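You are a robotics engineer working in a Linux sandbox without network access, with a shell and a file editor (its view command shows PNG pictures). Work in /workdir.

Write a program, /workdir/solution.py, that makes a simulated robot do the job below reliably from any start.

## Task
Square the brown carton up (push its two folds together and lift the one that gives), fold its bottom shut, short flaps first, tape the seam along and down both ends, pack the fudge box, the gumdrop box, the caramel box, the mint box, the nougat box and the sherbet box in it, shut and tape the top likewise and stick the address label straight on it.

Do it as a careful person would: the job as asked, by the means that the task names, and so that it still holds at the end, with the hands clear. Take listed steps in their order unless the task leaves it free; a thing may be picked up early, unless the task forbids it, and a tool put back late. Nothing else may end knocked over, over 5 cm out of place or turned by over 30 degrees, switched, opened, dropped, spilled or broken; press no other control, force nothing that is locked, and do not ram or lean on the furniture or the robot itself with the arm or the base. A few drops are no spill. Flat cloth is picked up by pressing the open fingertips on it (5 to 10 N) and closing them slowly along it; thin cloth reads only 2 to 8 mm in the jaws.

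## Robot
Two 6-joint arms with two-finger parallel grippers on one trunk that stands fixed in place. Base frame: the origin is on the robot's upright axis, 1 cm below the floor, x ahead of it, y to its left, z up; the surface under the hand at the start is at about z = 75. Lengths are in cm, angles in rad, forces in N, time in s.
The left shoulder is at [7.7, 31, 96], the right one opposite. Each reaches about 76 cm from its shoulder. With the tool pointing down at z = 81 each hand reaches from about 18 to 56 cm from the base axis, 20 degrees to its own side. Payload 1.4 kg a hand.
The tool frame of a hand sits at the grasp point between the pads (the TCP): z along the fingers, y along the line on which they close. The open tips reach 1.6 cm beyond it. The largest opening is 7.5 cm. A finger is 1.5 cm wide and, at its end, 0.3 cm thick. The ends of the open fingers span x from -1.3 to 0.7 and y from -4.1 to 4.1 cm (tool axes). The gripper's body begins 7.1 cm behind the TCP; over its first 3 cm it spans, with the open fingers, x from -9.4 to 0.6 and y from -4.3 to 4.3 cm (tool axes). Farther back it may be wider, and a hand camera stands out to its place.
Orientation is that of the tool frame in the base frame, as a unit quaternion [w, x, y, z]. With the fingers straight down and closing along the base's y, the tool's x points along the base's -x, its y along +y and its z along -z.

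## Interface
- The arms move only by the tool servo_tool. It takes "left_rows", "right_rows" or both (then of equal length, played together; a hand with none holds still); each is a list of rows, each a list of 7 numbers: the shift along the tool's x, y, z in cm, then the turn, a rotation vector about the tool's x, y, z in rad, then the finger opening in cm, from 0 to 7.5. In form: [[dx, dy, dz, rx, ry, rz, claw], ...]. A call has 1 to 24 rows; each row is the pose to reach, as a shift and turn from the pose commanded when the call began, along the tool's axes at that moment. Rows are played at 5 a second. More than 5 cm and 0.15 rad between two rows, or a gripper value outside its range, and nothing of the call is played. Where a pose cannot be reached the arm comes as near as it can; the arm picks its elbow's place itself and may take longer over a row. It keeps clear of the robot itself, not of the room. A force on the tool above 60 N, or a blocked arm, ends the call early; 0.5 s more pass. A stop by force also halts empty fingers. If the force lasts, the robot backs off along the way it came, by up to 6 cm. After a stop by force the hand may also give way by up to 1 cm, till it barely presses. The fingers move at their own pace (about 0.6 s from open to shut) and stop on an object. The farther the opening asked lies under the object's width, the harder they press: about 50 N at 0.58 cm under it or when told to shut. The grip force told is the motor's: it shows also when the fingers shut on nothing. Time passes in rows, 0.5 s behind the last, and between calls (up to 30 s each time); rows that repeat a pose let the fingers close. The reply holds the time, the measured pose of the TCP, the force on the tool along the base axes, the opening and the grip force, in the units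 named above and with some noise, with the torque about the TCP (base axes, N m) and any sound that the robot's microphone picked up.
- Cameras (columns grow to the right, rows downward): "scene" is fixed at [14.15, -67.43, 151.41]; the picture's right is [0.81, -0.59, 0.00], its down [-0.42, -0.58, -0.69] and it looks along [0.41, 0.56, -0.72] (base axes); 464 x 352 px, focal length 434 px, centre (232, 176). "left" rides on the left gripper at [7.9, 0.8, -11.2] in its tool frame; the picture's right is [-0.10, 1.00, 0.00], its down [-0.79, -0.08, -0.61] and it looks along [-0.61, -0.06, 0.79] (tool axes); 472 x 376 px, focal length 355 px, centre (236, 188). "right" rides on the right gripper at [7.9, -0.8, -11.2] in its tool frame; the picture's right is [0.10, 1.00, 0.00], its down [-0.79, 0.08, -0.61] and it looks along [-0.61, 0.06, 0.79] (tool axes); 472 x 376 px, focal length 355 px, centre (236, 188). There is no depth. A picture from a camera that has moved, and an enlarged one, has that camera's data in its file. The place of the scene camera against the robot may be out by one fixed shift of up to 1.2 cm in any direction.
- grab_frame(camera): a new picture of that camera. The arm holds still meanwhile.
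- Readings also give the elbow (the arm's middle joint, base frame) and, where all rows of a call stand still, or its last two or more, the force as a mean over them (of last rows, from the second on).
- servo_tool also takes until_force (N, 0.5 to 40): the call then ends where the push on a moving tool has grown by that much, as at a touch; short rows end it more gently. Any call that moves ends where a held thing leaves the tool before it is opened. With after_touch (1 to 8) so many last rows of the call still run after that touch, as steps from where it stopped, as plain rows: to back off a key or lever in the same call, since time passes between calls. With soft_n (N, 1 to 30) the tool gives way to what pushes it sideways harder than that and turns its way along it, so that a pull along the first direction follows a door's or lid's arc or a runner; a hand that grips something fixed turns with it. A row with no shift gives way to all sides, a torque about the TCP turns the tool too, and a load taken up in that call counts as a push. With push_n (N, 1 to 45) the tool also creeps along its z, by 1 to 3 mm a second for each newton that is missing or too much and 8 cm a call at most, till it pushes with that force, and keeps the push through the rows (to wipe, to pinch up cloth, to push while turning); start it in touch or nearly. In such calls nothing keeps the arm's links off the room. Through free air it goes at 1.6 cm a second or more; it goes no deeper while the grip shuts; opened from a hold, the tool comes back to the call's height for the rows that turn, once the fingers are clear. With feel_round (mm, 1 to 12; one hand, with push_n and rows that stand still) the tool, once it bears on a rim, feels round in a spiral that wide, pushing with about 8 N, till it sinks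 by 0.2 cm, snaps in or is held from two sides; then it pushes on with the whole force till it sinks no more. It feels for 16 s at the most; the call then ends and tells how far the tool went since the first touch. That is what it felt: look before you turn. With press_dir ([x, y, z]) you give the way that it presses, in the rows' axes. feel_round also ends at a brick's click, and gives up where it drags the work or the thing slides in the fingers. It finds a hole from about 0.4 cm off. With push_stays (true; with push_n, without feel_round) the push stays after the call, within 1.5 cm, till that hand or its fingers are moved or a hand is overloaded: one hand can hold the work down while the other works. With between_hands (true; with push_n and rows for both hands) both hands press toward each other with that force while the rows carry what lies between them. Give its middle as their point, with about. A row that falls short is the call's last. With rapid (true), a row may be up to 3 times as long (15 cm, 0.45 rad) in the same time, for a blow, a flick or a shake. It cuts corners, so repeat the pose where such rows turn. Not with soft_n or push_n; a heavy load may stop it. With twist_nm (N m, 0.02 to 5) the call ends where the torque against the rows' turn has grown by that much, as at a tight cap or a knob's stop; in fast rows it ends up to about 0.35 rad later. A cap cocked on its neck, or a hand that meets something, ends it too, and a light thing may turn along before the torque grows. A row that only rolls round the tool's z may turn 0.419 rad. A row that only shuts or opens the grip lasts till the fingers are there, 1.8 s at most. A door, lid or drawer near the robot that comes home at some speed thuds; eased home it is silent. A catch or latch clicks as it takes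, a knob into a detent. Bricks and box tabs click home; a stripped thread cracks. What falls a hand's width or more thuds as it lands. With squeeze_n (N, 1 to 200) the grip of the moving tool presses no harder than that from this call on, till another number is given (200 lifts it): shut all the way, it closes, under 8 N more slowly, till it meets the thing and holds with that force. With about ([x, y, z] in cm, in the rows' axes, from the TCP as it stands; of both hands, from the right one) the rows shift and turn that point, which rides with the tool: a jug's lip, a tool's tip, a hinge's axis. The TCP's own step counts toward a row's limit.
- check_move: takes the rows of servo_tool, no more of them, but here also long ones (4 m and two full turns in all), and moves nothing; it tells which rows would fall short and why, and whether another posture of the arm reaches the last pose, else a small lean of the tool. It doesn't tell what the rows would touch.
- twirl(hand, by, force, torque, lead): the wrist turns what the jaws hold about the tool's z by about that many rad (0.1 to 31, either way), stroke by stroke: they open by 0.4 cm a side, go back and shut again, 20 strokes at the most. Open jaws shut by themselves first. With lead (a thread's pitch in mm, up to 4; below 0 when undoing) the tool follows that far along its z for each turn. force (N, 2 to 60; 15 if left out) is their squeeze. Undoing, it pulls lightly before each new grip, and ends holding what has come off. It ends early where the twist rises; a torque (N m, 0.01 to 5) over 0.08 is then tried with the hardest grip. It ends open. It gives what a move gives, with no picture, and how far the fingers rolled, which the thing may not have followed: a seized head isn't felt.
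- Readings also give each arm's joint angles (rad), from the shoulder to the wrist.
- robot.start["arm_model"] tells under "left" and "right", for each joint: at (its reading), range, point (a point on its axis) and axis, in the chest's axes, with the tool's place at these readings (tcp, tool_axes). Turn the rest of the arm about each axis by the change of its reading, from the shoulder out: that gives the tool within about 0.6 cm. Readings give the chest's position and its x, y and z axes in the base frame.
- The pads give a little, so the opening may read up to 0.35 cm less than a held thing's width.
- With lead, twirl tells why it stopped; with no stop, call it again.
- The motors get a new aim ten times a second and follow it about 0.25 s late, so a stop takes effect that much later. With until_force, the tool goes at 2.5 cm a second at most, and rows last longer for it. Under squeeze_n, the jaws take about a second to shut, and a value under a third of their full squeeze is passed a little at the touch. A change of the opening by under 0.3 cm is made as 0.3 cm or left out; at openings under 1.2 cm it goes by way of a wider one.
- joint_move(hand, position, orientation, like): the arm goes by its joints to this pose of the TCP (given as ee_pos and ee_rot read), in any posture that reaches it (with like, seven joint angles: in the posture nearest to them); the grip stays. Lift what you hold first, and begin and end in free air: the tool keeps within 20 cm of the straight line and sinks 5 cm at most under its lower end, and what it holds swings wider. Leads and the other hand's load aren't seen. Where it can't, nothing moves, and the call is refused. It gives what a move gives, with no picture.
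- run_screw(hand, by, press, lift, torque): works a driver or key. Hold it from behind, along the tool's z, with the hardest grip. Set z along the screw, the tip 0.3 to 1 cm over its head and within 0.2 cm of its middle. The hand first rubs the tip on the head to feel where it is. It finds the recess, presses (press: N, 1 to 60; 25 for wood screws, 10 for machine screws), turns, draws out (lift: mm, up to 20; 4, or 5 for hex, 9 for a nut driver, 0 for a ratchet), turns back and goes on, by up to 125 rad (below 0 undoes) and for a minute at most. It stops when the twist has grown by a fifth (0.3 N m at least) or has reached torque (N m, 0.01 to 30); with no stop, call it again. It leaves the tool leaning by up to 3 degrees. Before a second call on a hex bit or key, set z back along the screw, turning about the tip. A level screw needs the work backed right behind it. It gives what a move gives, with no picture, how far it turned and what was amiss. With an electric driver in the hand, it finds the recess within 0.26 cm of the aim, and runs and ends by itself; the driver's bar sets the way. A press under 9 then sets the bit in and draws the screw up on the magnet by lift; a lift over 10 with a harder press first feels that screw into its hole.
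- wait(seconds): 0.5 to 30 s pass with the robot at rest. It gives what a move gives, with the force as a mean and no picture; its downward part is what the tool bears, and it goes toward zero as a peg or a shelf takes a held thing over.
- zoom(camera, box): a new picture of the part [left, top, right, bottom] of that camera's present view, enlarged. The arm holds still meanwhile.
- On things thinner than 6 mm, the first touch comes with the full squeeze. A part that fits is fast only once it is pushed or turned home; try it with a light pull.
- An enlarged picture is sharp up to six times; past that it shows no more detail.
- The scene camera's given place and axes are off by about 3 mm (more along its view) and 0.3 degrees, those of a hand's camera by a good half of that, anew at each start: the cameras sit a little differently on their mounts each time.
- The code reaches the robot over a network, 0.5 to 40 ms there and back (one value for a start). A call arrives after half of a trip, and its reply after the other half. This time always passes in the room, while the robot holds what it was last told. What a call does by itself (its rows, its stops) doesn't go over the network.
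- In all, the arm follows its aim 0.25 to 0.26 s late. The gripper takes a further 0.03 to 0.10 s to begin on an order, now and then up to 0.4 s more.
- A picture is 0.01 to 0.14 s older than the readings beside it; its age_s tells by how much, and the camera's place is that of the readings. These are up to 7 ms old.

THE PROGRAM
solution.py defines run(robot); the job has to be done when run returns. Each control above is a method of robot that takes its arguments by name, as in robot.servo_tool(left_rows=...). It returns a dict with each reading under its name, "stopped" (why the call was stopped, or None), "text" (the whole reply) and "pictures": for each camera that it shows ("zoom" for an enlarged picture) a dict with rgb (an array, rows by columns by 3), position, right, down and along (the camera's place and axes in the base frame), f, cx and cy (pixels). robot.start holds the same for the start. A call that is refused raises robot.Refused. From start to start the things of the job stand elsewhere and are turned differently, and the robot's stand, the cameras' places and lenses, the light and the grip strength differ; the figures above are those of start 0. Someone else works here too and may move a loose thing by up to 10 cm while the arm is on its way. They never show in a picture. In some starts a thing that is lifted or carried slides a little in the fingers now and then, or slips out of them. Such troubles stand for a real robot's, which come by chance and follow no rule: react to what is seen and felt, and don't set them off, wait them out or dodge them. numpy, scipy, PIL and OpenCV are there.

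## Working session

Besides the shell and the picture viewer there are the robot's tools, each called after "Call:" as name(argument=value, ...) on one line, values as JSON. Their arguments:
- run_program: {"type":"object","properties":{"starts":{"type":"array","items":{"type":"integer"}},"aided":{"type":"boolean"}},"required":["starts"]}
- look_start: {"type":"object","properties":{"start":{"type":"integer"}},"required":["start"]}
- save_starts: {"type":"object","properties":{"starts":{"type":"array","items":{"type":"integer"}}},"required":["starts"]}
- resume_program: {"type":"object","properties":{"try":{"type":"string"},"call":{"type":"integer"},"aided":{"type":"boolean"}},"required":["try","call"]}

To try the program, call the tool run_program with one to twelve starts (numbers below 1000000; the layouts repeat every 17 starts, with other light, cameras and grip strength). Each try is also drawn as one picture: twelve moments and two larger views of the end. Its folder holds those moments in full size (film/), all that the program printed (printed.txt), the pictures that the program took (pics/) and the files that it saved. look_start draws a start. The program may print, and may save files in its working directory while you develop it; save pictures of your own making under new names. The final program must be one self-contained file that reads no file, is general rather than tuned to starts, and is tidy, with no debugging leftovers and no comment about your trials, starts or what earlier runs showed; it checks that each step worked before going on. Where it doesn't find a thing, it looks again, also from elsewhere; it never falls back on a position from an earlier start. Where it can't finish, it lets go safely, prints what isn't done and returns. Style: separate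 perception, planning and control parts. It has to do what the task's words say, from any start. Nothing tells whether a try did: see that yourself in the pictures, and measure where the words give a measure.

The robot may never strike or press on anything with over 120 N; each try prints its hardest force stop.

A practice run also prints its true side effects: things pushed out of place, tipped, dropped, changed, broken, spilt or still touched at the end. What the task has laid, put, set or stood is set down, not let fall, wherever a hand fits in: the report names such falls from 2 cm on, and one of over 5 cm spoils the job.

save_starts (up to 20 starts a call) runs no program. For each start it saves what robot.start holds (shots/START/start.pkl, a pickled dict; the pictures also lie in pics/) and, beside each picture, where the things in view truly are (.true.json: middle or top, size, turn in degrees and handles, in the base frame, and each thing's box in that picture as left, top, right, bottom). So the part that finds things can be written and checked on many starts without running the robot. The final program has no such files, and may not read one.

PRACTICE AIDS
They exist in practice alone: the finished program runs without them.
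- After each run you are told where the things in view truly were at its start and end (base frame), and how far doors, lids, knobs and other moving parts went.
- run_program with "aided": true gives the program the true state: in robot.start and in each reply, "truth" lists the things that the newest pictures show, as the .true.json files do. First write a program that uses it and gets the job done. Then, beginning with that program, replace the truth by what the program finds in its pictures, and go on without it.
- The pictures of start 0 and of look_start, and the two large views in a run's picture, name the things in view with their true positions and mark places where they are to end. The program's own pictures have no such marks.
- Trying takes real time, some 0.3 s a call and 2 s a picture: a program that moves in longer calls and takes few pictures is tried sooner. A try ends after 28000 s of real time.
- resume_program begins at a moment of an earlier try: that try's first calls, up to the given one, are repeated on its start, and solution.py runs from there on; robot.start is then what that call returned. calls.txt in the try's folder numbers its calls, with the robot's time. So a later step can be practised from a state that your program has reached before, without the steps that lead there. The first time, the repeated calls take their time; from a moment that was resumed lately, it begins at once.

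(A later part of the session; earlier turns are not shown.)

```bash
cd /workdir && cat src/j_job.py
```

```text
# =============================================================================================
# The job
# =============================================================================================

class Worker:
    """What all steps share: the workplace, the hands and eyes, and ways to try a thing again."""

    def __init__(self, robot):
        self.place = Workplace()
        self.hands = Hands(robot)
        self.eyes = Eyes(self.hands, self.place)
        self.spot = self.packing_spot = self.top_spot = None
        self.tried = collections.Counter()

    def room(self, *without):
        return room_of(self.place, *without)

    def room_for(self, hand, *without):
        """The room with the other arm in it, if that has to stay where it is."""
        other = OTHER[hand]
        return replace(self.room(*without), balls=self.hands.balls(other) if self.hands.busy(other) else ())

    def give_way(self, hand, tools):
        """Take an idle hand out of the way of the other one's poses."""
        hands = self.hands
        if not hands.busy(hand) and Room(0, balls=hands.balls(hand)).apart(*hands.arm[OTHER[hand]].swept(tools)).min() < 6:
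            hands.travel(hand, ASIDE[hand], self.room())

    def until(self, done, act, look=lambda: None, tries=3):
        """Act and look until the check is met; after trouble, let go and begin again from what is then seen."""
        trouble = None
        for _ in range(tries):
            if done():
                return
            try:
                act()
            except Trouble as caught:
                trouble = caught
                print(f'Trying again: {trouble}')
                self.let_go()
            look()
        if not done():
            raise trouble or Trouble('it did not work in several tries')

    def shape(self, done, act, tries=3, **spread):
        """The same for work on the carton; `spread` tells which of its measures may turn out otherwise."""
        seen = [self.place.carton]
        self.until(lambda: done(self.place.carton), act,
                   lambda: seen.append(self.eyes.look_at_carton(or_else=seen[-1:], **spread)), tries)

    def persist(self, act):
        """The same for an action that checks itself; gives its result."""
        results = []
        self.until(lambda: results, lambda: results.append(act()))
        return results[0]

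    def let_go(self, which=HANDS):
        """Stop pushing, open the fingers and draw the hands back. A hand that still carries something keeps it."""
        hands = self.hands
        for hand in which:
            if hands.load[hand] is None:
                with contextlib.suppress(Trouble):
                    hands.move(**{hand: hands.tool(hand)})
                    if hands.opening(hand) > 0.1 or hands.pinching[hand]:
                        hands.grip(**{hand: min(OPEN, hands.opening(hand) + 3)})
                    hands.draw_back(hand, 6, UP - 2 * hands.tool(hand)[:3, 2])
                hands.pinching[hand] = hands.holding_down[hand] = False

    def hold_down(self, hand, tool, force, gap, height):
        """Come down from the height, and keep pressing at this pose."""
        hands = self.hands
        hands.grip(**{hand: gap})
        hands.travel(hand, shift(z=height) @ tool, self.room())
        hands.move(**{hand: shift(z=height - 0.5) @ tool})
        tool = pose(place_of(tool - hands.tool(hand)) * [1, 1, 0]) @ tool
        hands.holding_down[hand] = True
        hands.move(**{hand: [hands.pressing(hand, shift(z=part * height) @ tool, -share * force * UP)
                             for part, share in ((0.5, 0), (0, 0.4), (0, 1))]}, step=1)

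    def lift_off(self, hand, height):
        """Stop holding something down."""
        hands, tool = self.hands, self.hands.tool(hand)
        if hands.holding_down[hand]:
            hands.move(**{hand: tool}, step=2)
            hands.draw_back(hand, height, UP - 0.4 * tool[:3, 2])
            hands.holding_down[hand] = False

    def survey(self):
        self.eyes.survey()
        self.spot, self.top_spot = (plan_closing_spot(self.hands.arm, self.place, upright) for upright in (False, True))
        self.packing_spot = plan_packing_spot(self.hands.arm, self.place)

    def clear_hands(self):
        for hand in HANDS:
            self.hands.travel(hand, REST[hand], self.room())


class BoxHandler(Worker):
    """Moves the boxes of sweets."""
    BEAR = 3.5      # how hard a fingertip presses on a box: it is of thin card

    def room_round(self, box):
        """The light carton gets a wide berth, as a mere brush would shift it or bend a flap."""
        carton = self.place.carton
        return self.room(box, carton).plus(carton.blocks(), spare=0 if carton.lying else 1.8)

    def take_box(self, name, hand, pick):
        hands, box = self.hands, self.place.boxes[name]
        hands.travel(OTHER[hand], REST[OTHER[hand]], self.room())
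        hands.grip(**{hand: OPEN})
        hands.travel(hand, shift(z=6) @ pick, self.room())
        if not self.eyes.still_there(hand, box, lambda view: like_box(view, name, box.place)):
            raise Trouble(f'the {name} box has been moved')
        if hands.lower(hand, pick, [4.8, 4.1, 3.6, 0]) > 1.3:
            raise Trouble(f'a finger has come down on the {name} box')
        if not hands.grip_gently(hand, box.width_in(pick)):
            raise Trouble(f'the fingers do not meet the {name} box')
        hands.move(**{hand: shift(z=6) @ pick}, step=1.2)
        if not -1 < hands.opening(hand) - box.size[1] < 1.4:
            hands.move(**{hand: pick}, step=1.2)
            raise Trouble(f'the {name} box is not well in the hand')

    @contextlib.contextmanager
    def carrying_box(self, name, hand, pick, load):
        """After trouble on the way the box is put back or, if it has slipped out, expected under the hand."""
        hands, box = self.hands, self.place.boxes[name]
        self.take_box(name, hand, pick)
        hands.load[hand] = load
        try:
            yield
        except Trouble:
            with contextlib.suppress(Trouble):
                if hands.holds(hand):
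                    hands.travel(hand, shift(z=5) @ pick, self.room(box), step=3)
                    hands.move(**{hand: pick}, step=1.2)
            x, y, _ = place_of(hands.tool(hand))
            self.place.boxes[name] = replace(box, x=x, y=y, table=self.place.table)
            raise
        finally:
            hands.load[hand] = None

    def move_box(self, name, hand, goals, merits):
        hands, place, box = self.hands, self.place, self.place.boxes[name]
        room = self.room_round(box)
        index, pick, put = plan_transfer(hands.arm[hand], box, goals, merits, room, room, OPEN, neat=False)
        with self.carrying_box(name, hand, pick, box_load(box, inverse(put) @ goals[index])):
            hands.travel(hand, shift(z=5) @ put, self.room(box), step=3)
            if hands.lower(hand, put, [3.5, 0]) > 1.5:
                raise Trouble(f'something lies where the {name} box is to go')
        place.boxes[name] = replace(box.moved_to(goals[index]), table=goals[index][2, 3])
        hands.grip(**{hand: OPEN})
        hands.move(**{hand: shift(z=5) @ put})

    def nudge_box(self, name):
        hands = self.hands
        hand, goal, (hover, first, *tools) = plan_nudge(hands.arm, self.place.boxes[name], self.place)
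        hands.travel(OTHER[hand], REST[OTHER[hand]], self.room())
        hands.grip(**{hand: 0})
        hands.travel(hand, hover, self.room())
        hands.lower(hand, first, [2.5, 0])
        self.place.boxes[name] = goal
        hands.move(**{hand: tools}, step=0.8)

    def drag_box(self, name):
        hands, box = self.hands, self.place.boxes[name]
        hand, goal, (hover, *tools, clear) = plan_drag(hands.arm, box, self.place)
        hands.travel(OTHER[hand], REST[OTHER[hand]], self.room())
        hands.grip(**{hand: 0})
        hands.travel(hand, hover, self.room())
        tools = pose(place_of(hover - hands.tool(hand))) @ np.array(tools)
        hands.move(**{hand: [tools[0], hands.pressing(hand, tools[0], -self.BEAR * UP)]}, step=0.8)
        self.place.boxes[name] = goal
        hands.move(**{hand: hands.pressing(hand, tools[1:], self.BEAR * (0.4 * unit(goal.place - box.place) - UP))}, step=0.8)
        hands.move(**{hand: [tools[-1], clear]}, step=1.2)

    def fetch_box(self, name, busy):
        """Bring a box to where the left hand reaches it well or, failing that, a stage nearer.

        The easiest way is taken; one that has been tried on this box before counts for less.
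        """
        arms, place, box = self.hands.arm, self.place, self.eyes.look_at_box(name)
        ways = {'left': lambda: self.move_box(name, 'left', *free_spots(arms['left'], box, place, busy, self.packing_room(box))),
                'right': lambda: self.move_box(name, 'right', *handover_spots(box, place.carton)),
                'drag': lambda: self.drag_box(name),
                'nudge': lambda: self.nudge_box(name)}
        ease = {**rate_hands(arms, box, place, self.room_round(box)), 'drag': 0.03, 'nudge': -0.4}
        for way in sorted(ease, key=lambda way: 0.07 * self.tried[name, way] - ease[way]):
            self.tried[name, way] += 1
            with contextlib.suppress(NoWay):
                return ways[way]()
            self.tried[name, way] -= 1
        raise NoWay(f'there is no way to get at the {name} box')

    def packing_room(self, box):
        """The room in which the box will be picked up for packing."""
        return self.room(box, self.place.carton).plus(self.packing_spot.blocks(), spare=3.5)

    def lies_well(self, name, busy):
        box = self.place.boxes[name]
        grasps, comfort = rate_picks(self.hands.arm['left'], box, self.packing_room(box), neat=False)
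        steep = grasps[:, 2, 2] < -cos(50)
        return distance_to([box], busy).min() > 0 and box.table < self.place.table + CARD and (comfort[steep] > 0.05).any()

    def gather_boxes(self):
        """Take the boxes off the ground that the carton will need, and bring them within the left hand's reach."""
        place, goal = self.place, plan_squaring_spot(self.place, self.spot)
        ways = [place.carton.moved_to(blend(place.carton.frame, goal.frame, part)) for part in (0, 0.3, 0.6, 1)]
        busy = busy_ground(*((way, (-21, 21), (-14.5, 14.5)) for way in ways[1:]), *((way, (-25, -21), (-5, 3)) for way in ways),
                           (goal, (-25, 5), (-16, 16)), (self.spot, (-21, 19), (-14, 14)),
                           (plan_rolling_spot(place, self.spot), (-14, 14), (-26, 11)), self.packing_area())
        for name in 2 * sorted(BOXES, key=lambda name: norm(place.boxes[name].place - place_of(self.hands.arm['left'].base))):
            self.until(lambda: self.lies_well(name, busy), lambda: self.fetch_box(name, busy), self.eyes.check_boxes, tries=14)

    def packing_area(self):
        return self.packing_spot, (-20, 19), (-14, 11)


class Packer(BoxHandler):
    """Puts the boxes into the carton with the left hand."""

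    def plan_packing(self, box, packed):
        """The hand leans toward the middle, as the open fingers are wider than the box."""
        arm, carton = self.hands.arm['left'], self.place.carton
        release, panels = box.size[1] + 0.8, carton.blocks()[:8]
        tilt, turn, closer = grid([-6, -3, 0, 3, 6, 9, 12], [0, 180], [0, 0.35, 0.7] if packed.x < 3 else [0])
        goals = (carton.frame @ packed.frame @ shift(closer, 0, 0.3 + 0.07 * np.abs(tilt))
                 @ rot_x(7 * np.sign(packed.y)) @ rot_y(tilt) @ rot_z(turn))
        room, entrance = (self.room(box, carton).plus(panels[::2], spare=0.2).plus(panels[1::2], spare=vec(0, spare, 0.3))
                          for spare in ((0.7, 1) if packed.x < 3 else (2, 2)))
        index, pick, put = plan_transfer(arm, box, goals, -0.006 * np.abs(tilt) - 0.15 * closer,
                                         self.room_round(box), room, release, neat=True)
        load = box_load(box, inverse(put) @ goals[index])
        return pick, load, plan_entry(arm, carton, put, max(1.8, 4.4 - packed.table), entrance, release), put

    def pack_box(self, name):
        hands, place = self.hands, self.place
        box = self.eyes.look_at_box(name)
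        packed = packing_place(place.carton, box)
        try:
            pick, load, entry, put = self.plan_packing(box, packed)
        except NoWay:
            self.fetch_box(name, busy_ground(self.packing_area()))
            return
        with self.carrying_box(name, 'left', pick, load):
            hands.travel('left', entry[0], self.room(box), step=3)
            hands.move(left=entry[1:], step=1.5)
            put = pose(place_of(entry[-1] - hands.tool('left')) * [1, 1, 0.5]) @ put
            hands.move(left=put, step=0.8)
        place.boxes[name] = replace(box.moved_to(place.carton.frame @ packed.frame), table=place.table + packed.table)
        hands.grip(left=hands.opening('left') + 1)
        hands.move(left=[shift(z=2) @ put, *entry[-2::-1]], step=2)

    def pack(self, name):
        place = self.place
        self.until(lambda: place.carton.holds(place.boxes[name]), lambda: self.pack_box(name), tries=6)
        box = place.boxes.pop(name)
        place.carton = replace(place.carton, contents=(*place.carton.contents, packing_place(place.carton, box)))
        self.eyes.look_at_carton(['left'], x=1, y=1, yaw=3)


class GunHandler(Worker):
    """Takes up the tape gun and lays it down."""
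    grasp = gun_home = gun_rest = None

    def bearing_gun(self, gun_pose, force=np.zeros(3)):
        """The pose to aim at so that the sagging arm has the gun here and pushes with its roller."""
        in_tool = inverse(self.grasp)
        return self.hands.arm['right'].exerting(gun_pose @ self.grasp, (Gun.WEIGHT * UP, apply(in_tool, Gun.WEIGHT_AT)),
                                                (force, apply(in_tool, Gun.ROLLER)))

    def take_gun(self, hanging, goal):
        hands = self.hands
        hands.grip(right=OPEN)
        gun = self.eyes.look_at_gun()
        if hanging and not gun.is_near(goal, 3, 8):
            self.move_gun(goal)
            gun = self.eyes.look_at_gun()
        self.grasp, pick = ((HANGING_GRASP, gun.own_frame @ HANGING_GRASP) if hanging
                            else plan_gun_grasp(hands.arm['right'], self.room(gun), gun, goal))
        hands.travel('right', shift(z=8) @ pick, self.room())
        hands.move(right=shift(z=5) @ pick)
        if not self.eyes.still_there('right', gun, like_gun):
            raise Trouble('the tape gun has been moved')
        hands.move(right=pose(place_of(shift(z=5) @ pick - hands.tool('right'))) @ pick, step=1.5)
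        hands.grip(right=0)
        if not 1.4 < hands.opening('right') < 2.8:
            raise Trouble('the tape gun is not well in the hand')
        hands.move(right=[self.bearing_gun(shift(z=up) @ pick @ inverse(self.grasp)) for up in (1, 10)], step=1)
        hands.load['right'], self.place.gun = gun_load(self.grasp), None
< truncated lines 290-587 >
...['left'].swept(tool)) for tool in tools]
        if last_room:
            rooms[-1] = replace(last_room, balls=tuple(map(np.concatenate, zip(rooms[-1].balls, last_room.balls))))
        aims = {'left': left_aims, 'right': self.plan_push('right', 'R', states, rooms, across)[1]}
        hands.grip(left=0, right=0)
        self.give_way('left', aims['right'][:1])
        for hand in ('right', 'left'):
            hands.travel(hand, aims[hand][0], self.room())
        hands.move(**{hand: aims[hand][1:] for hand in HANDS}, step=1, turn=0.1)
        hands.wait(6)
        return aims

    def shut_short_flaps(self):
        aims = self.push_short_flaps(self.OVERBEND, self.OVERBEND)
        self.hands.move(**{hand: aims[hand][-2::-1] for hand in HANDS}, step=1.5)
        self.place.carton = replace(self.place.carton, corner=90, L=90, R=90)

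    def fold_short_bottom_flaps(self):
        """While the left hand holds a long flap, the right one pulls the walls square as it begins on its own."""
        self.crease_short_flap('R', lambda: self.crease_held('right', 'R', 'F', self.place.carton.opened_to(90)))
        self.crease_short_flap('L', lambda: self.crease('right', 'L'))
        self.shape(lambda carton: min(carton.L, carton.R) > 80, self.shut_short_flaps, L=12, R=12)

    def shut_and_hold_short_flaps(self):
        """The boxes keep the right flap from being pushed far in, so the right hand stays on it."""
        hands, shut = self.hands, replace(self.place.carton, L=90, R=94)
        if hands.holding_down['right']:
            self.lift_off('right', 11)
            self.place.carton = replace(self.place.carton, R=sprung_back(shut.R))
        arm, room = hands.arm['left'], self.room(self.place.carton)
        to_come = [*plan_pinch(arm, 'F', folding(shut, 'F', self.CREASE), room),
                   *plan_flap_press(arm, 'left', replace(shut, F=sprung_back(self.CREASE)), 'F', room)]
        room = replace(room, balls=arm.swept(to_come, PINCH_GAP)).plus(shut.sweep('F'), spare=0.8)
        aims = self.push_short_flaps(self.OVERBEND, shut.R, -3.8, room)
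        hands.move(left=aims['left'][-2::-1], step=1.5)
        self.place.carton = shut
        if hands.fingertip('right')[2] > shut.table + shut.top + 2:
            raise Trouble('the right flap does not go down')
        hands.holding_down['right'] = True

    def fold_short_top_flaps(self):
        self.set_on_spot(self.top_spot)
        for name in 'RL':
            self.crease_short_flap(name, lambda: self.crease('right', name))
        self.shape(lambda carton: carton.L > 75 and self.hands.holding_down['right'], self.shut_and_hold_short_flaps, L=12, R=12)

    def press_flap(self, hand, name):
        """The fingertip grips, so it can press nearly plumb and hardly pushes the carton away."""
        hands, carton = self.hands, self.place.carton
        hover, *tools, clear = plan_flap_press(hands.arm[hand], hand, carton, name, self.room_for(hand, carton))
        self.give_way(OTHER[hand], tools)
        hands.grip(**{hand: 0})
        hands.travel(hand, hover, self.room())
        forces = vec(0, [0, 0.5, 2.5, 2.5, 1.5, 0.5], [0, 0, -5, -7, -8, -10]) @ carton.hinge(name)[:3, :3].T
        hands.move(**{hand: [hands.pressing(hand, tool, force) for tool, force in zip(tools, forces)]}, step=0.8)
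        hands.wait(6)
        hands.move(**{hand: [*tools[:-4:-1], clear]}, step=1.2)
        self.place.carton = replace(carton, **{name: sprung_back(90)})

    def crease_long_flap(self, name, spot):
        """As far as the hand can go; the pinch also draws the carton to the spot."""
        for angle in range(78, self.CREASE, -4):
            with contextlib.suppress(NoWay):
                return self.crease('left', name, self.place.carton.moved_to(spot.frame), angle)
        return self.crease('left', name, self.place.carton.moved_to(spot.frame))

    def fold_long_flap(self, name, spot, press):
        """If a press fails and shoves the carton away, it begins again with the crease."""
        def attempt():
            self.shape(lambda carton: getattr(carton, name) > self.CREASED and carton.is_near(spot, 5, 14),
                       lambda: self.crease_long_flap(name, spot), **{name: 12})
            press()

        self.shape(lambda carton: getattr(carton, name) > self.FOLDED, attempt, **{'F': 6, name: 12})

    def fold_far_flap(self, spot):
        self.fold_long_flap('F', spot, lambda: self.press_flap('left', 'F'))

    def press_near_flap(self):
        """The far flap has kept it from being creased far, so it takes a harder push. The left hand holds the carton against that."""
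        hands, shut = self.hands, replace(self.place.carton, F=90)
        room = self.room(self.place.carton)
        to_come = hands.arm['right'].swept(plan_flap_press(hands.arm['right'], 'right', shut, 'N', room))
        hold = plan_far_hold(hands.arm['left'], shut, replace(room, balls=to_come))
        self.give_way('right', from_above(hold, 7))
        self.hold_down('left', hold, 15, 0, 7)
        self.place.carton = shut
        self.press_flap('right', 'N')
        self.lift_off('left', 8)
        self.place.carton = replace(self.place.carton, F=sprung_back(90))

    def fold_near_flap(self, spot):
        self.fold_long_flap('N', spot, self.press_near_flap)
        self.set_on_spot(spot)

    def fold_long_bottom_flaps(self):
        self.fold_far_flap(self.spot)
        self.fold_near_flap(self.spot)

    def fold_long_top_flaps(self):
        self.fold_far_flap(self.place.carton)
        self.lift_off('right', 11)
        self.fold_near_flap(self.top_spot)


class Taper(GunHandler):
    """Runs one strip of tape up the right end, along the seam and down the left end."""
    PRESS = 12.5

    def roller(self):
        """The roller's place in the carton's frame, with heights counted from the shut flaps."""
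        carton = self.place.carton
        return apply(inverse(carton.frame) @ self.hands.tool('right') @ inverse(self.grasp), Gun.ROLLER) - carton.top * UP

    def roller_aim(self, along, up, dip, push=0., press=0.):
        carton = self.place.carton
        return self.bearing_gun(pose(carton.way(*self.trim)) @ gun_on_seam(carton, along, carton.top + up, dip),
                                carton.way(push, 0, -press))

    def roll(self, *stations):
        """Lead the roller through the stations, then learn how far it has strayed from the seam."""
        self.hands.move(right=[self.roller_aim(*station) for station in stations], step=1, turn=0.08)
        self.trim[1] -= 0.5 * np.clip(self.roller()[1], -0.6, 0.6)

    def gun_room(self, stations):
        """The room for the left hand while the gun goes through the stations."""
        carton = self.place.carton
        tools = [self.roller_aim(*station[:count]) for station in stations for count in (3, 5)]
        return replace(self.room(carton), balls=self.hands.arm['right'].swept(tools, 2.2, self.hands.load['right']))

    def tape_first_half(self):
        hands, carton, radius = self.hands, self.place.carton, Gun.ROLLER_RADIUS
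        wall = carton.end + radius
        hold = plan_seam_hold(hands.arm['left'], carton, self.gun_room([(wall, radius, FIRST_DIP), (2, radius, FIRST_DIP)]))
        self.hold_down('left', hold, 16, OPEN, 7)
        self.place.carton = carton = replace(carton, N=90, F=90)
        self.roll((wall + 2, -TAB, FIRST_DIP))
        self.trim[2] = -0.7 * np.clip(self.roller()[2] + TAB, -1.5, 1.5)
        self.roll((wall + 1, -TAB, FIRST_DIP))
        self.roll((wall, -TAB, FIRST_DIP), (wall, -TAB, FIRST_DIP, -5.5))
        self.roll((wall, 1 - TAB, FIRST_DIP, -5.5, -1), (wall, -0.5, FIRST_DIP, -5.5, -1))
        edge = self.roller()[0] - radius
        self.roll((wall, -0.5, FIRST_DIP, -2.5, -1), (wall, radius, FIRST_DIP, -2.5, -1))
        for up, push in ((0.3, -3), (0.6, -3.3), (1, -3.6), (1.6, -4)):
            if self.roller()[0] > edge + 0.1:
                self.roll((wall, radius + up, FIRST_DIP, push, -1))
        if self.roller()[0] > edge + 0.3:
            raise Trouble('the roller does not get over the edge')
        along = min(self.roller()[0], edge - 0.4)
        self.roll((along, radius, FIRST_DIP, -0.7, self.PRESS))
        for along in np.linspace(along, 2, 3)[1:]:
            self.roll((along, radius, FIRST_DIP, -1.3, self.PRESS))
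        self.lift_off('left', 4)

    def tape_second_half(self):
        hands, carton, radius = self.hands, self.place.carton, Gun.ROLLER_RADIUS
        wall = carton.end + radius
        stations = [(along, radius, dip) for along, dip in np.linspace((2, FIRST_DIP), (0.6 - carton.end, LAST_DIP), 5)]
        room = self.gun_room(stations + [(-wall, -TAB, LAST_DIP)]).plus(carton.blocks())
        hold = plan_hold(hands.arm['left'], carton.point(-8, 6.8, carton.top), room, 18, 4, least=-0.4)
        self.hold_down('left', hold, 18, 0, 4)
        for station, press in zip(stations[1:], np.linspace(self.PRESS, 9.5, 4)):
            self.roll((*station, -1, press))
        along, _, top = self.roller() - radius * UP
        self.roll((along, radius, LAST_DIP), (-wall - 0.5, radius, LAST_DIP))
        self.roll((-wall - 0.5, top - 1.7, LAST_DIP))
        self.roll((-wall, top - 1.7, LAST_DIP, 5.5, 0.5))
        self.roll((-wall, top + 1 - TAB, LAST_DIP + 1, 5.5, 1))
        self.roll((-wall, top - TAB, 55, 5.5, 0.5))
        self.roll((-wall, top - TAB, 55), (-wall - 3, top - TAB, 55))
        self.roll((-wall - 4, 7, 70))
        self.lift_off('left', 4)

    def lay_strip(self):
        hands, self.trim = self.hands, np.zeros(3)
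        hands.travel('left', ASIDE['left'], self.room())
        with self.carrying_gun(True, self.gun_rest):
            hands.travel('right', self.roller_aim(self.place.carton.end + 6, -TAB, FIRST_DIP), self.room(), step=3)
            self.tape_first_half()
            self.tape_second_half()
            hands.travel('left', ASIDE['left'], self.room())

    def tape(self):
        self.shape(lambda carton: min(carton.N, carton.F) > 70 and self.eyes.look_at_tape(), self.lay_strip, N=14, F=14)
        self.place.carton = replace(self.place.carton, N=90, F=90)


class Labeller(Worker):
    """Sticks the label on the carton's top. Its glue takes only where it is pressed."""
    RUB = 7

    def take_label(self, pick):
        hands, label = self.hands, self.place.label
        hands.grip(right=4)
        hands.travel('right', pose(label.way(-4.5, 0, 0)) @ pick, self.room())
        if not self.eyes.still_there('right', label, lambda view: like_paper(view, label)):
            raise Trouble('the label has been moved')
        hands.move(right=pick, step=1)
        hands.pinch('right')
        hands.move(right=peeling(label, pick, [2, 4, 6, 9.5]), step=0.6)

    def lay_label(self, goal, put):
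        """Unroll it from its far end, again if it comes to lie askew; gives it as it lies, and the pinch."""
        hands, heights = self.hands, [8.5, 6.2, 5, 4, 3, 2, 1]
        self.give_way('left', [put])
        hands.travel('right', peeling(goal, put, heights[0] + 2), self.room().plus(self.place.carton.blocks(), spare=5), step=3)
        for tries_left in (2, 1, 0):
            hands.move(right=peeling(goal, put, heights), step=0.6)
            label = self.eyes.look_at_laid_label(replace(goal, bent=18))
            if label.is_near(goal, 1, 2.5) or not tries_left:
                return replace(label, bent=0), put
            hands.move(right=peeling(goal, put, heights[::-1]), step=0.6)
            put = goal.frame @ inverse(label.frame) @ put

    def stick_label(self):
        hands = self.hands
        self.eyes.look_at_carton()
        self.eyes.look_at_label()
        goal, pick, put, pin = plan_labelling(hands.arm, self.place)
        self.take_label(pick)
        label, put = self.lay_label(goal, put)
        pin = fingertip_at(label.point(LABEL_PIN, 0, label.height), pin)
        self.hold_down('left', pin, 8, 0, 4)
        hands.gap['right'], hands.pinching['right'] = 1.4, False
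        hands.move(right=pose(label.way([0, 0, 0, -2, -4, -4], 0, [1.3, 1.5, 1.5, 1.8, 2.5, 6])) @ put, step=0.5)
        self.lift_off('left', 4)
        return label

    def rub_label_on(self, label):
        """Stroke it with the left fingertip, away from where it already sticks and from its middle line outward."""
        hands = self.hands
        self.clear_hands()
        label = self.eyes.look_at_laid_label(label)
        corners = label.face @ pose(rectangle(label.LENGTH + 1, label.WIDTH - 1))
        tool = plan_touch(hands.arm['left'], corners, self.room(), -self.RUB * UP, tip_glide)[0]
        hands.travel('left', fingertip_at(label.point(LABEL_PIN, 0, label.height + 4), tool), self.room())
        for across in (0, 1.5, -1.5, 3, -3):
            tools = fingertip_at(label.point([5, 5, 5, -6, -6], [0, 0, across, across, across], label.height), tool)
            above = shift(z=1.8) @ tools
            hands.move(left=[above[0], *hands.pressing('left', tools, -self.RUB * UP), above[-1]], step=0.9)
        hands.draw_back('left', 4, UP)

    def label(self):
        label = self.persist(self.stick_label)
        self.persist(lambda: self.rub_label_on(label))
        if abs(wrap(self.eyes.look_at_laid_label(label).yaw - self.eyes.look_at_carton().yaw, 180)) > 6:
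            raise Trouble('the label is askew')


class Job(Folder, Packer, Taper, Labeller):

    def steps(self):
        return [('look over the table', self.survey),
                ('lay the tape gun ready', self.ready_gun),
                ('make room for the carton', self.gather_boxes),
                ('square the carton up', self.square_up),
                ('stand it bottom up', self.stand_bottom_up),
                ('fold the short bottom flaps', self.fold_short_bottom_flaps),
                ('fold the long bottom flaps', self.fold_long_bottom_flaps),
                ('tape the bottom', self.tape),
                ('lay the carton on its side', self.lay_on_side),
                ('stand it on its bottom', self.stand_on_bottom),
                ('spread the top flaps', self.spread_flaps),
                *((f'pack the {name} box', lambda name=name: self.pack(name)) for name in BOXES),
                ('fold the short top flaps', self.fold_short_top_flaps),
                ('fold the long top flaps', self.fold_long_top_flaps),
                ('tape the top', self.tape),
                ('stick the label on', self.label),
                ('put the tape gun back', self.return_gun),
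                ('take the hands clear', self.clear_hands)]


def run(robot):
    job = Job(robot)
    steps = job.steps()
    for index, (_, step) in enumerate(steps):
        try:
            step()
        except Trouble as trouble:
            job.let_go()
            print(f'Stopped, as {trouble}. Not done: ' + '; '.join(what for what, _ in steps[index:]))
            return
    print('The carton is packed, taped and labelled.')
```

```bash
cd /workdir && sed -n 286,590p src/j_job.py
```

```text
        if not 1.4 < hands.opening('right') < 2.8:
            raise Trouble('the tape gun is not well in the hand')
        hands.move(right=[self.bearing_gun(shift(z=up) @ pick @ inverse(self.grasp)) for up in (1, 10)], step=1)
        hands.load['right'], self.place.gun = gun_load(self.grasp), None

    def lay_gun(self, gun):
        hands = self.hands
        hands.travel('right', self.bearing_gun(shift(z=10) @ gun.own_frame), self.room(), step=3)
        hands.move(right=[self.bearing_gun(shift(z=1) @ gun.own_frame), gun.own_frame @ self.grasp], step=1)
        hands.grip(right=6)
        hands.load['right'], self.place.gun = None, gun
        hands.move(right=shift(z=9) @ gun.own_frame @ self.grasp)

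    @contextlib.contextmanager
    def carrying_gun(self, hanging, goal):
        """Take up the gun, and lay it at the goal afterwards, also after trouble."""
        hands = self.hands
        self.persist(lambda: self.take_gun(hanging, goal))
        try:
            yield
            self.lay_gun(goal)
        except Trouble:
            self.let_go(['left'])
            if hands.load['right'] is not None and hands.holds('right'):
                hands.draw_back('right', 8, UP)
                self.lay_gun(goal)
            elif not self.place.gun:
                hands.load['right'], self.place.gun = None, goal.moved_to(hands.tool('right') @ inverse(self.grasp))
            raise

    def move_gun(self, goal):
        with self.carrying_gun(False, goal):
            pass

    def ready_gun(self):
        """Turn the gun aside so that it can be gripped for taping."""
        self.gun_home = self.eyes.look_at_gun()
        self.gun_rest = plan_gun_rest(self.hands.arm['right'], self.place, self.spot)
        self.persist(lambda: self.move_gun(self.gun_rest))

    def return_gun(self):
        self.persist(lambda: self.move_gun(self.gun_home))


class Erector(BoxHandler):
    """Squares the carton, stands it up and turns it over."""

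    def squeeze_folds(self, carton, pitches, force, corner=0.):
        """Aims for both hands that push the two folds toward each other."""
        tools = {'left': fold_touch(carton, 'left', pitches['left'], corner, -0.25),
                 'right': fold_touch(carton, 'right', pitches['right'], corner, -0.25 - 2.75 * ramp(corner, 25, 90))}
        way = unit(place_of(tools['right'] - tools['left']))
        forces = {'left': force * carton.way(1, 0, 0) - 2 * UP, 'right': -force * way}
        return {hand: self.hands.pressing(hand, tools[hand], forces[hand]) for hand in HANDS}

    def fold_pitch(self, hand, corners):
        carton = self.place.carton
        return plan_fold_pitch(self.hands.arm[hand], lambda pitch: [fold_touch(carton, hand, pitch, corner, up, 1.5)
                                                                    for corner in corners for up in (4, 0.5)], self.room(carton), 0)

    def slide_flat(self, goal):
        """Between two pads, which grip the card where the fingers' outsides would slip."""
        hands, carton = self.hands, self.place.carton
        ways = [carton.moved_to(blend(carton.frame, goal.frame, part)) for part in np.linspace(0, 1, 6)]
        stations = [(carton, 4, 1.5), (carton, -0.1, 1.5), *((way, -0.1) for way in (carton, *ways)), (goal, 0.3, 1.5), (goal, 4, 1.5)]
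        paths, aims, pull = {}, {}, 2 * unit(goal.place - carton.place)
        for hand in HANDS:
            pitch = plan_fold_pitch(hands.arm[hand], lambda pitch: [fold_clasp(way, hand, pitch, up, 1.5) for way in (carton, goal)
                                                                    for up in (4, 0.5)], self.room(carton), OPEN, 0)
            paths[hand] = [fold_clasp(way, hand, pitch, *offsets) for way, *offsets in stations]
            forces = [*(carton.way(-push * SIDE[hand], 0, -2.5) for push in (0, 2, 6)),
                      *(way.way(-7 * SIDE[hand], 0, -1.5) + pull for way in ways[1:])]
            aims[hand] = [hands.pressing(hand, tool, force) for tool, force in zip(paths[hand][1:], forces)]
        hands.grip(left=OPEN, right=OPEN)
        for hand in HANDS:
            hands.travel(hand, paths[hand][0], self.room())
        for stage in (slice(1), slice(1, 3), slice(3, None)):
            hands.move(**{hand: aims[hand][stage] for hand in HANDS}, step=0.8)
        self.place.carton = ways[-1]
        hands.move(**{hand: paths[hand][-2:] for hand in HANDS}, step=1.2)

    def unfold(self):
        """Push the folds together, lift the right one as it gives, and lead it up until the walls stand."""
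        hands, carton = self.hands, self.place.carton
        corner = carton.corner if carton.corner > 8 else 0
        pitches = {hand: self.fold_pitch(hand, (corner, 45, 90)) for hand in HANDS}
        hands.grip(left=0, right=0)
        for hand in HANDS:
            hands.travel(hand, fold_touch(carton, hand, pitches[hand], corner, 4, 1.5), self.room())
        out = 1.5 if corner else 0.6
        hands.move(**{hand: fold_touch(carton, hand, pitches[hand], corner, -0.25, out) for hand in HANDS}, step=1.2)
        for force in (2, 4 if corner else 8):
            hands.move(**self.squeeze_folds(carton, pitches, force, corner), step=1)
        if not corner:
            corner, spans = 32, []
            for force in range(8, 42, 3):
                hands.move(**self.squeeze_folds(carton, pitches, force, corner), step=1)
                spans.append(norm(hands.fingertip('left') - hands.fingertip('right')) + 0.06 * force)
                if spans[-1] < min(spans[0] - 0.6, carton.length + carton.width + 1):
                    break
        aims = [self.squeeze_folds(carton, pitches, 4, now) for now in np.linspace(corner + 3, 94, 7)]
        hands.move(**{hand: [aim[hand] for aim in aims] for hand in HANDS}, step=1.2)
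        hands.wait(4)
        hands.move(right=[self.squeeze_folds(carton, pitches, 0, now)['right'] for now in (85, 70, 55)], step=1.2)
        self.place.carton = carton.opened_to(50)
        hands.draw_back('left', 5)
        hands.draw_back('right', 5, carton.way(1, 0, 1))

    def overbend(self):
        """Lean the walls so far over that they spring back to square.

        The left hand keeps the carton from sliding until the right one can do so by pressing down on it.
        """
        hands, carton = self.hands, self.place.carton
        stations = [(carton.corner, 3, STRADDLE_GAP, 3), *((corner, 1.6, STRADDLE_GAP) for corner in np.linspace(carton.corner, 104, 4)),
                    (104, 0, STRADDLE_GAP), *((corner, 0, OPEN) for corner in (104, 114, 124, 136)), (88, 3, OPEN, 3)]
        pitch = plan_fold_pitch(hands.arm['right'], lambda pitch: [fold_straddle(carton, pitch, *station) for station in stations],
                                self.room(carton), OPEN, 5)
        hover, *tools, clear = (fold_straddle(carton, pitch, *station) for station in stations)
        rising, leaning, pitch = tools[:5], tools[5:], self.fold_pitch('left', [104])
        hands.grip(left=0, right=STRADDLE_GAP)
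        hands.travel('left', fold_touch(carton, 'left', pitch, 104, 3, 2.5), self.room())
        hands.move(left=[fold_touch(carton, 'left', pitch, 104, up, 0.3) for up in (1, -0.5)], step=1.2)
        hands.travel('right', hover, self.room())
        self.place.carton = carton.opened_to(104)
        for tool, press in zip(rising, (0, 0, 0, 0, 10)):
            hands.insist(right=hands.pressing('right', tool, carton.way(-3, 0, -press)), step=1)
        hands.gap['right'] = OPEN
        hands.insist(right=hands.pressing('right', leaning[0], carton.way(-1, 0, -12)), step=1)
        hands.draw_back('left', 8, carton.way(-1, 0, 0.7))
        hands.travel('left', ASIDE['left'], self.room())
        hands.move(right=[hands.pressing('right', tool, carton.way(-1, 0, -press)) for tool, press in zip(leaning[1:], (12, 11, 10))],
                   step=0.8)
        hands.wait(7)
        hands.move(right=[*leaning[:0:-1], clear], step=1.2)
        self.place.carton = carton.opened_to(90)

    def square_up(self):
        goal = plan_squaring_spot(self.place, self.spot)
        self.eyes.look_at_carton(x=3, y=3)
        self.shape(lambda carton: carton.is_near(goal, 2.5, 7), lambda: self.slide_flat(goal), 4, x=3, y=3)
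        self.shape(lambda carton: carton.corner > 28, self.unfold, corner=15, y=3)
        self.shape(lambda carton: carton.corner > 84, self.overbend, corner=10, y=3)

    def take_flap(self, hand, tools):
        """Begin a planned pinch; gives the poses that remain."""
        hands = self.hands
        self.give_way(OTHER[hand], tools)
        hands.grip(**{hand: PINCH_GAP})
        hands.travel(hand, tools[0], self.room())
        hands.move(**{hand: tools[1]}, step=1.5)
        hands.pinch(hand)
        return tools[2:]

    def tip_upright(self, goal):
        """Take the upper flap that faces the robot, and roll the carton onto its far end."""
        hands, carton = self.hands, self.place.carton
        states = standing_up(carton, goal, 30)
        _, first, *tools, clear = plan_pinch(hands.arm['left'], 'F', states, self.room(carton), 0.03)
        hands.travel('right', ASIDE['right'], self.room())
        hands.grip(left=6)
        bent, straight = (place_of(state.flap_frame('F') @ shift(z=carton.flap - 1.5)) for state in (states[0][1], carton))
        astride = pose(straight - bent) @ first
        hovers = pose(carton.way(*grid([0, 3, -3], [-5, -4, -3], 0))) @ astride
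        hands.travel('left', hovers[np.minimum(hands.arm['left'].solve(hovers)[1], 0.05).argmax()], self.room())
        hands.move(left=[astride, first @ shift(y=2 * np.sign(first[2, 1]))], step=1)
        hands.gap['left'] = 2
        hands.move(left=first, step=0.7)
        hands.pinch('left')
        hands.move(left=tools, step=0.7, turn=0.05)
        self.place.carton = replace(carton.moved_to(goal.frame), lying=False)
        hands.unpinch('left', clear)

    def stand_bottom_up(self):
        self.shape(lambda carton: not carton.lying, lambda: self.tip_upright(self.spot), x=3, y=3, yaw=8, corner=6, F=8)

    def stand_on_bottom(self):
        self.shape(lambda carton: not carton.lying, lambda: self.tip_upright(self.packing_spot), x=2, y=2, yaw=6, F=8, N=4)

    def take_between_tips(self, plan, goal, squeeze):
        """Set both fingertips on the carton; gives each hand's planned poses from there on, and the aims that squeeze at them."""
        hands, carton = self.hands, self.place.carton
        paths = {hand: plan(hands.arm[hand], hand, carton, goal, self.room(carton), squeeze) for hand in HANDS}
        ways = unit(apply(paths['right'], FINGERTIP) - apply(paths['left'], FINGERTIP))
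        aims = {hand: [hands.pressing(hand, tool, -squeeze * SIDE[hand] * way) for tool, way in zip(paths[hand], ways)][1:-1]
                for hand in HANDS}
        hands.grip(left=0, right=0)
        self.give_way('left', paths['right'][:1])
        for hand in ('right', 'left'):
            hands.travel(hand, paths[hand][0], self.room())
        hands.move(**{hand: paths[hand][1] for hand in HANDS}, step=0.7)
        return {hand: paths[hand][1:] for hand in HANDS}, aims

    def slide_standing(self, goal):
        """Between two fingertips, which at the end make up for what they have lagged."""
        hands, carton = self.hands, self.place.carton
        paths, aims = self.take_between_tips(plan_slide, goal, 6)
        targets = {hand: goal.point(apply(inverse(carton.frame), hands.fingertip(hand))[0], -SIDE[hand] * (goal.width / 2 + CARD), 0)
                   for hand in HANDS}
        hands.move(**aims, step=0.7)
        lags = {hand: pose((targets[hand] - hands.fingertip(hand)) * [1, 1, 0]) for hand in HANDS}
        self.place.carton = carton.moved_to(goal.frame)
        hands.move(**{hand: lags[hand] @ aims[hand][-1] for hand in HANDS}, step=0.7)
        hands.move(**{hand: lags[hand] @ paths[hand][-2:] for hand in HANDS}, step=0.7)

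    def set_on_spot(self, spot):
        leeway = iter(((2, 3), (2.5, 4), (3.5, 5), (5, 8)))
        self.shape(lambda carton: carton.is_near(spot, *next(leeway)), lambda: self.slide_standing(spot), x=2, y=2, yaw=5)

    def roll_over(self):
        """A quarter turn between two fingertips."""
        self.set_on_spot(self.spot)
        goal = plan_rolling_spot(self.place, self.spot)
        paths, aims = self.take_between_tips(plan_roll, goal, 8)
        self.hands.move(**{hand: aims[hand][0] for hand in HANDS}, step=0.7)
        self.hands.move(**{hand: aims[hand][1:] for hand in HANDS}, step=0.7)
        self.place.carton = replace(goal, corner=self.place.carton.corner)
        self.hands.move(**{hand: paths[hand][-2:] for hand in HANDS}, step=0.7)

    def lay_on_side(self):
        standing = self.place.carton
        self.until(lambda: self.place.carton.lying, self.roll_over, lambda: self.eyes.look_at_rolled_carton(standing))


class Folder(Erector):
    """Folds the flaps of the standing carton's upper end."""
    CREASE = 50         # a fresh crease is too stiff for a push; pinched and bent this far, it gives
    CREASED = 15        # it then stays bent by more than this
    FOLDED = 45         # and by more than this once it has been pressed shut
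    OVERBEND = 152      # from this far in, a flap springs back to about shut

    def plan_crease(self, hand, name, carton, room, angle=CREASE):
        """Take the flap where it is, bring the carton into the given state, bend the flap and ease it back.

        A hand that bends the far flap swings down close by the near one, so that gets a wide berth.
        """
        states, room = folding(carton, name, angle), room.plus(carton.blocks()[4:5] if name == 'F' else (), spare=1.3)
        return plan_pinch(self.hands.arm[hand], name, [(np.eye(4), self.place.carton), *states, states[-2]], room)

    def crease(self, hand, name, carton=None, angle=CREASE):
        """The hand presses the carton down, the more so if it bends the flap outward and would tip it."""
        hands, carton = self.hands, carton or self.place.carton
        *tools, back, clear = self.take_flap(hand, self.plan_crease(hand, name, carton, self.room_for(hand, self.place.carton), angle))
        self.place.carton = replace(carton, **{name: sprung_back(angle)})
        forces = vec(0, np.array([0, 15, 22, 22, 22]) / carton.rim * (angle < 0), -8 if angle < 0 else -3) @ carton.hinge(name)[:3, :3].T
        hands.move(**{hand: [hands.pressing(hand, tool, force) for tool, force in zip(tools, forces)]}, step=1, turn=0.07)
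        hands.wait(3)
        hands.move(**{hand: back}, step=1)
        hands.unpinch(hand, clear)

    def flare(self, name, limit):
        """Bend a flap outward, unless its angle is under the limit. If it can, the other hand holds the opposite flap."""
        hand, opposite, angle = 'right' if name == 'N' else 'left', FLAPS[FLAPS.index(name) - 2], 1.5 * limit - 24

        def attempt():
            with contextlib.suppress(NoWay):
                return self.crease_held(hand, name, opposite, self.place.carton, angle, 7)
            return self.crease(hand, name, angle=angle)

        self.shape(lambda carton: getattr(carton, name) < limit, attempt, **{name: 6})

    def spread_flaps(self):
        """The left one makes room for the hand's camera."""
        for name, limit in (('N', 3), ('F', 3), ('L', -7)):
            self.flare(name, limit)

    def crease_short_flap(self, name, act):
        """A long flap that leans in would jam it. After a failure, one that seems upright is flared as well."""
        limits = iter((2, -4, -4))

        def attempt():
            limit = next(limits)
            self.flare('N', limit)
            self.flare('F', limit)
            act()

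        self.shape(lambda carton: getattr(carton, name) > self.CREASED, attempt, **{name: 15})

    def crease_held(self, hand, name, held, carton, angle=CREASE, press=0):
        """The same while the other hand holds another flap, so that the carton can neither slide nor tip."""
        hands, other, room = self.hands, OTHER[hand], self.room(self.place.carton)
        room = replace(room, balls=hands.arm[hand].swept(self.plan_crease(hand, name, carton, room, angle), PINCH_GAP))
        tools = plan_pinch(hands.arm[other], held, [(np.eye(4), self.place.carton)], room)
        self.take_flap(other, tools)
        hands.move(**{other: hands.pressing(other, tools[1], -press * UP)}, step=1)
        self.crease(hand, name, carton, angle)
        hands.move(**{other: tools[1]}, step=1)
        hands.unpinch(other, tools[2])

    def plan_push(self, hand, name, states, rooms, across):
        """The poses of a push on a short flap, and the aims that give it the force needed."""
        tools = plan_flap_push(self.hands.arm[hand], hand, name, states, rooms, across)
        return tools, np.array([self.hands.pressing(hand, tool, force * state.flap_frame(name)[:3, 1])
                                for tool, force, state in zip(tools, (0, 1, 3, 3, 3, 3, 3.5), states)])

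    def push_short_flaps(self, left, right, across=0., last_room=None):
        """Both at once, so that the carton stays put; gives the aims of each hand, which stays at the last."""
        hands, carton = self.hands, self.place.carton
        angles = np.minimum(np.linspace(min(carton.L, carton.R, 70) + 18, left, 6)[:, None], (left, right))
        states, room = [carton] + [replace(carton, L=now[0], R=now[1]) for now in angles], self.room(carton)
        tools, left_aims = self.plan_push('left', 'L', states, [room] * len(states), 0)
        rooms = [replace(room, balls=hands.arm['left'].swept(tool)) for tool in tools]
        if last_room:
            rooms[-1] = replace(last_room, balls=tuple(map(np.concatenate, zip(rooms[-1].balls, last_room.balls))))
        aims = {'left': left_aims, 'right': self.plan_push('right', 'R', states, rooms, across)[1]}
```

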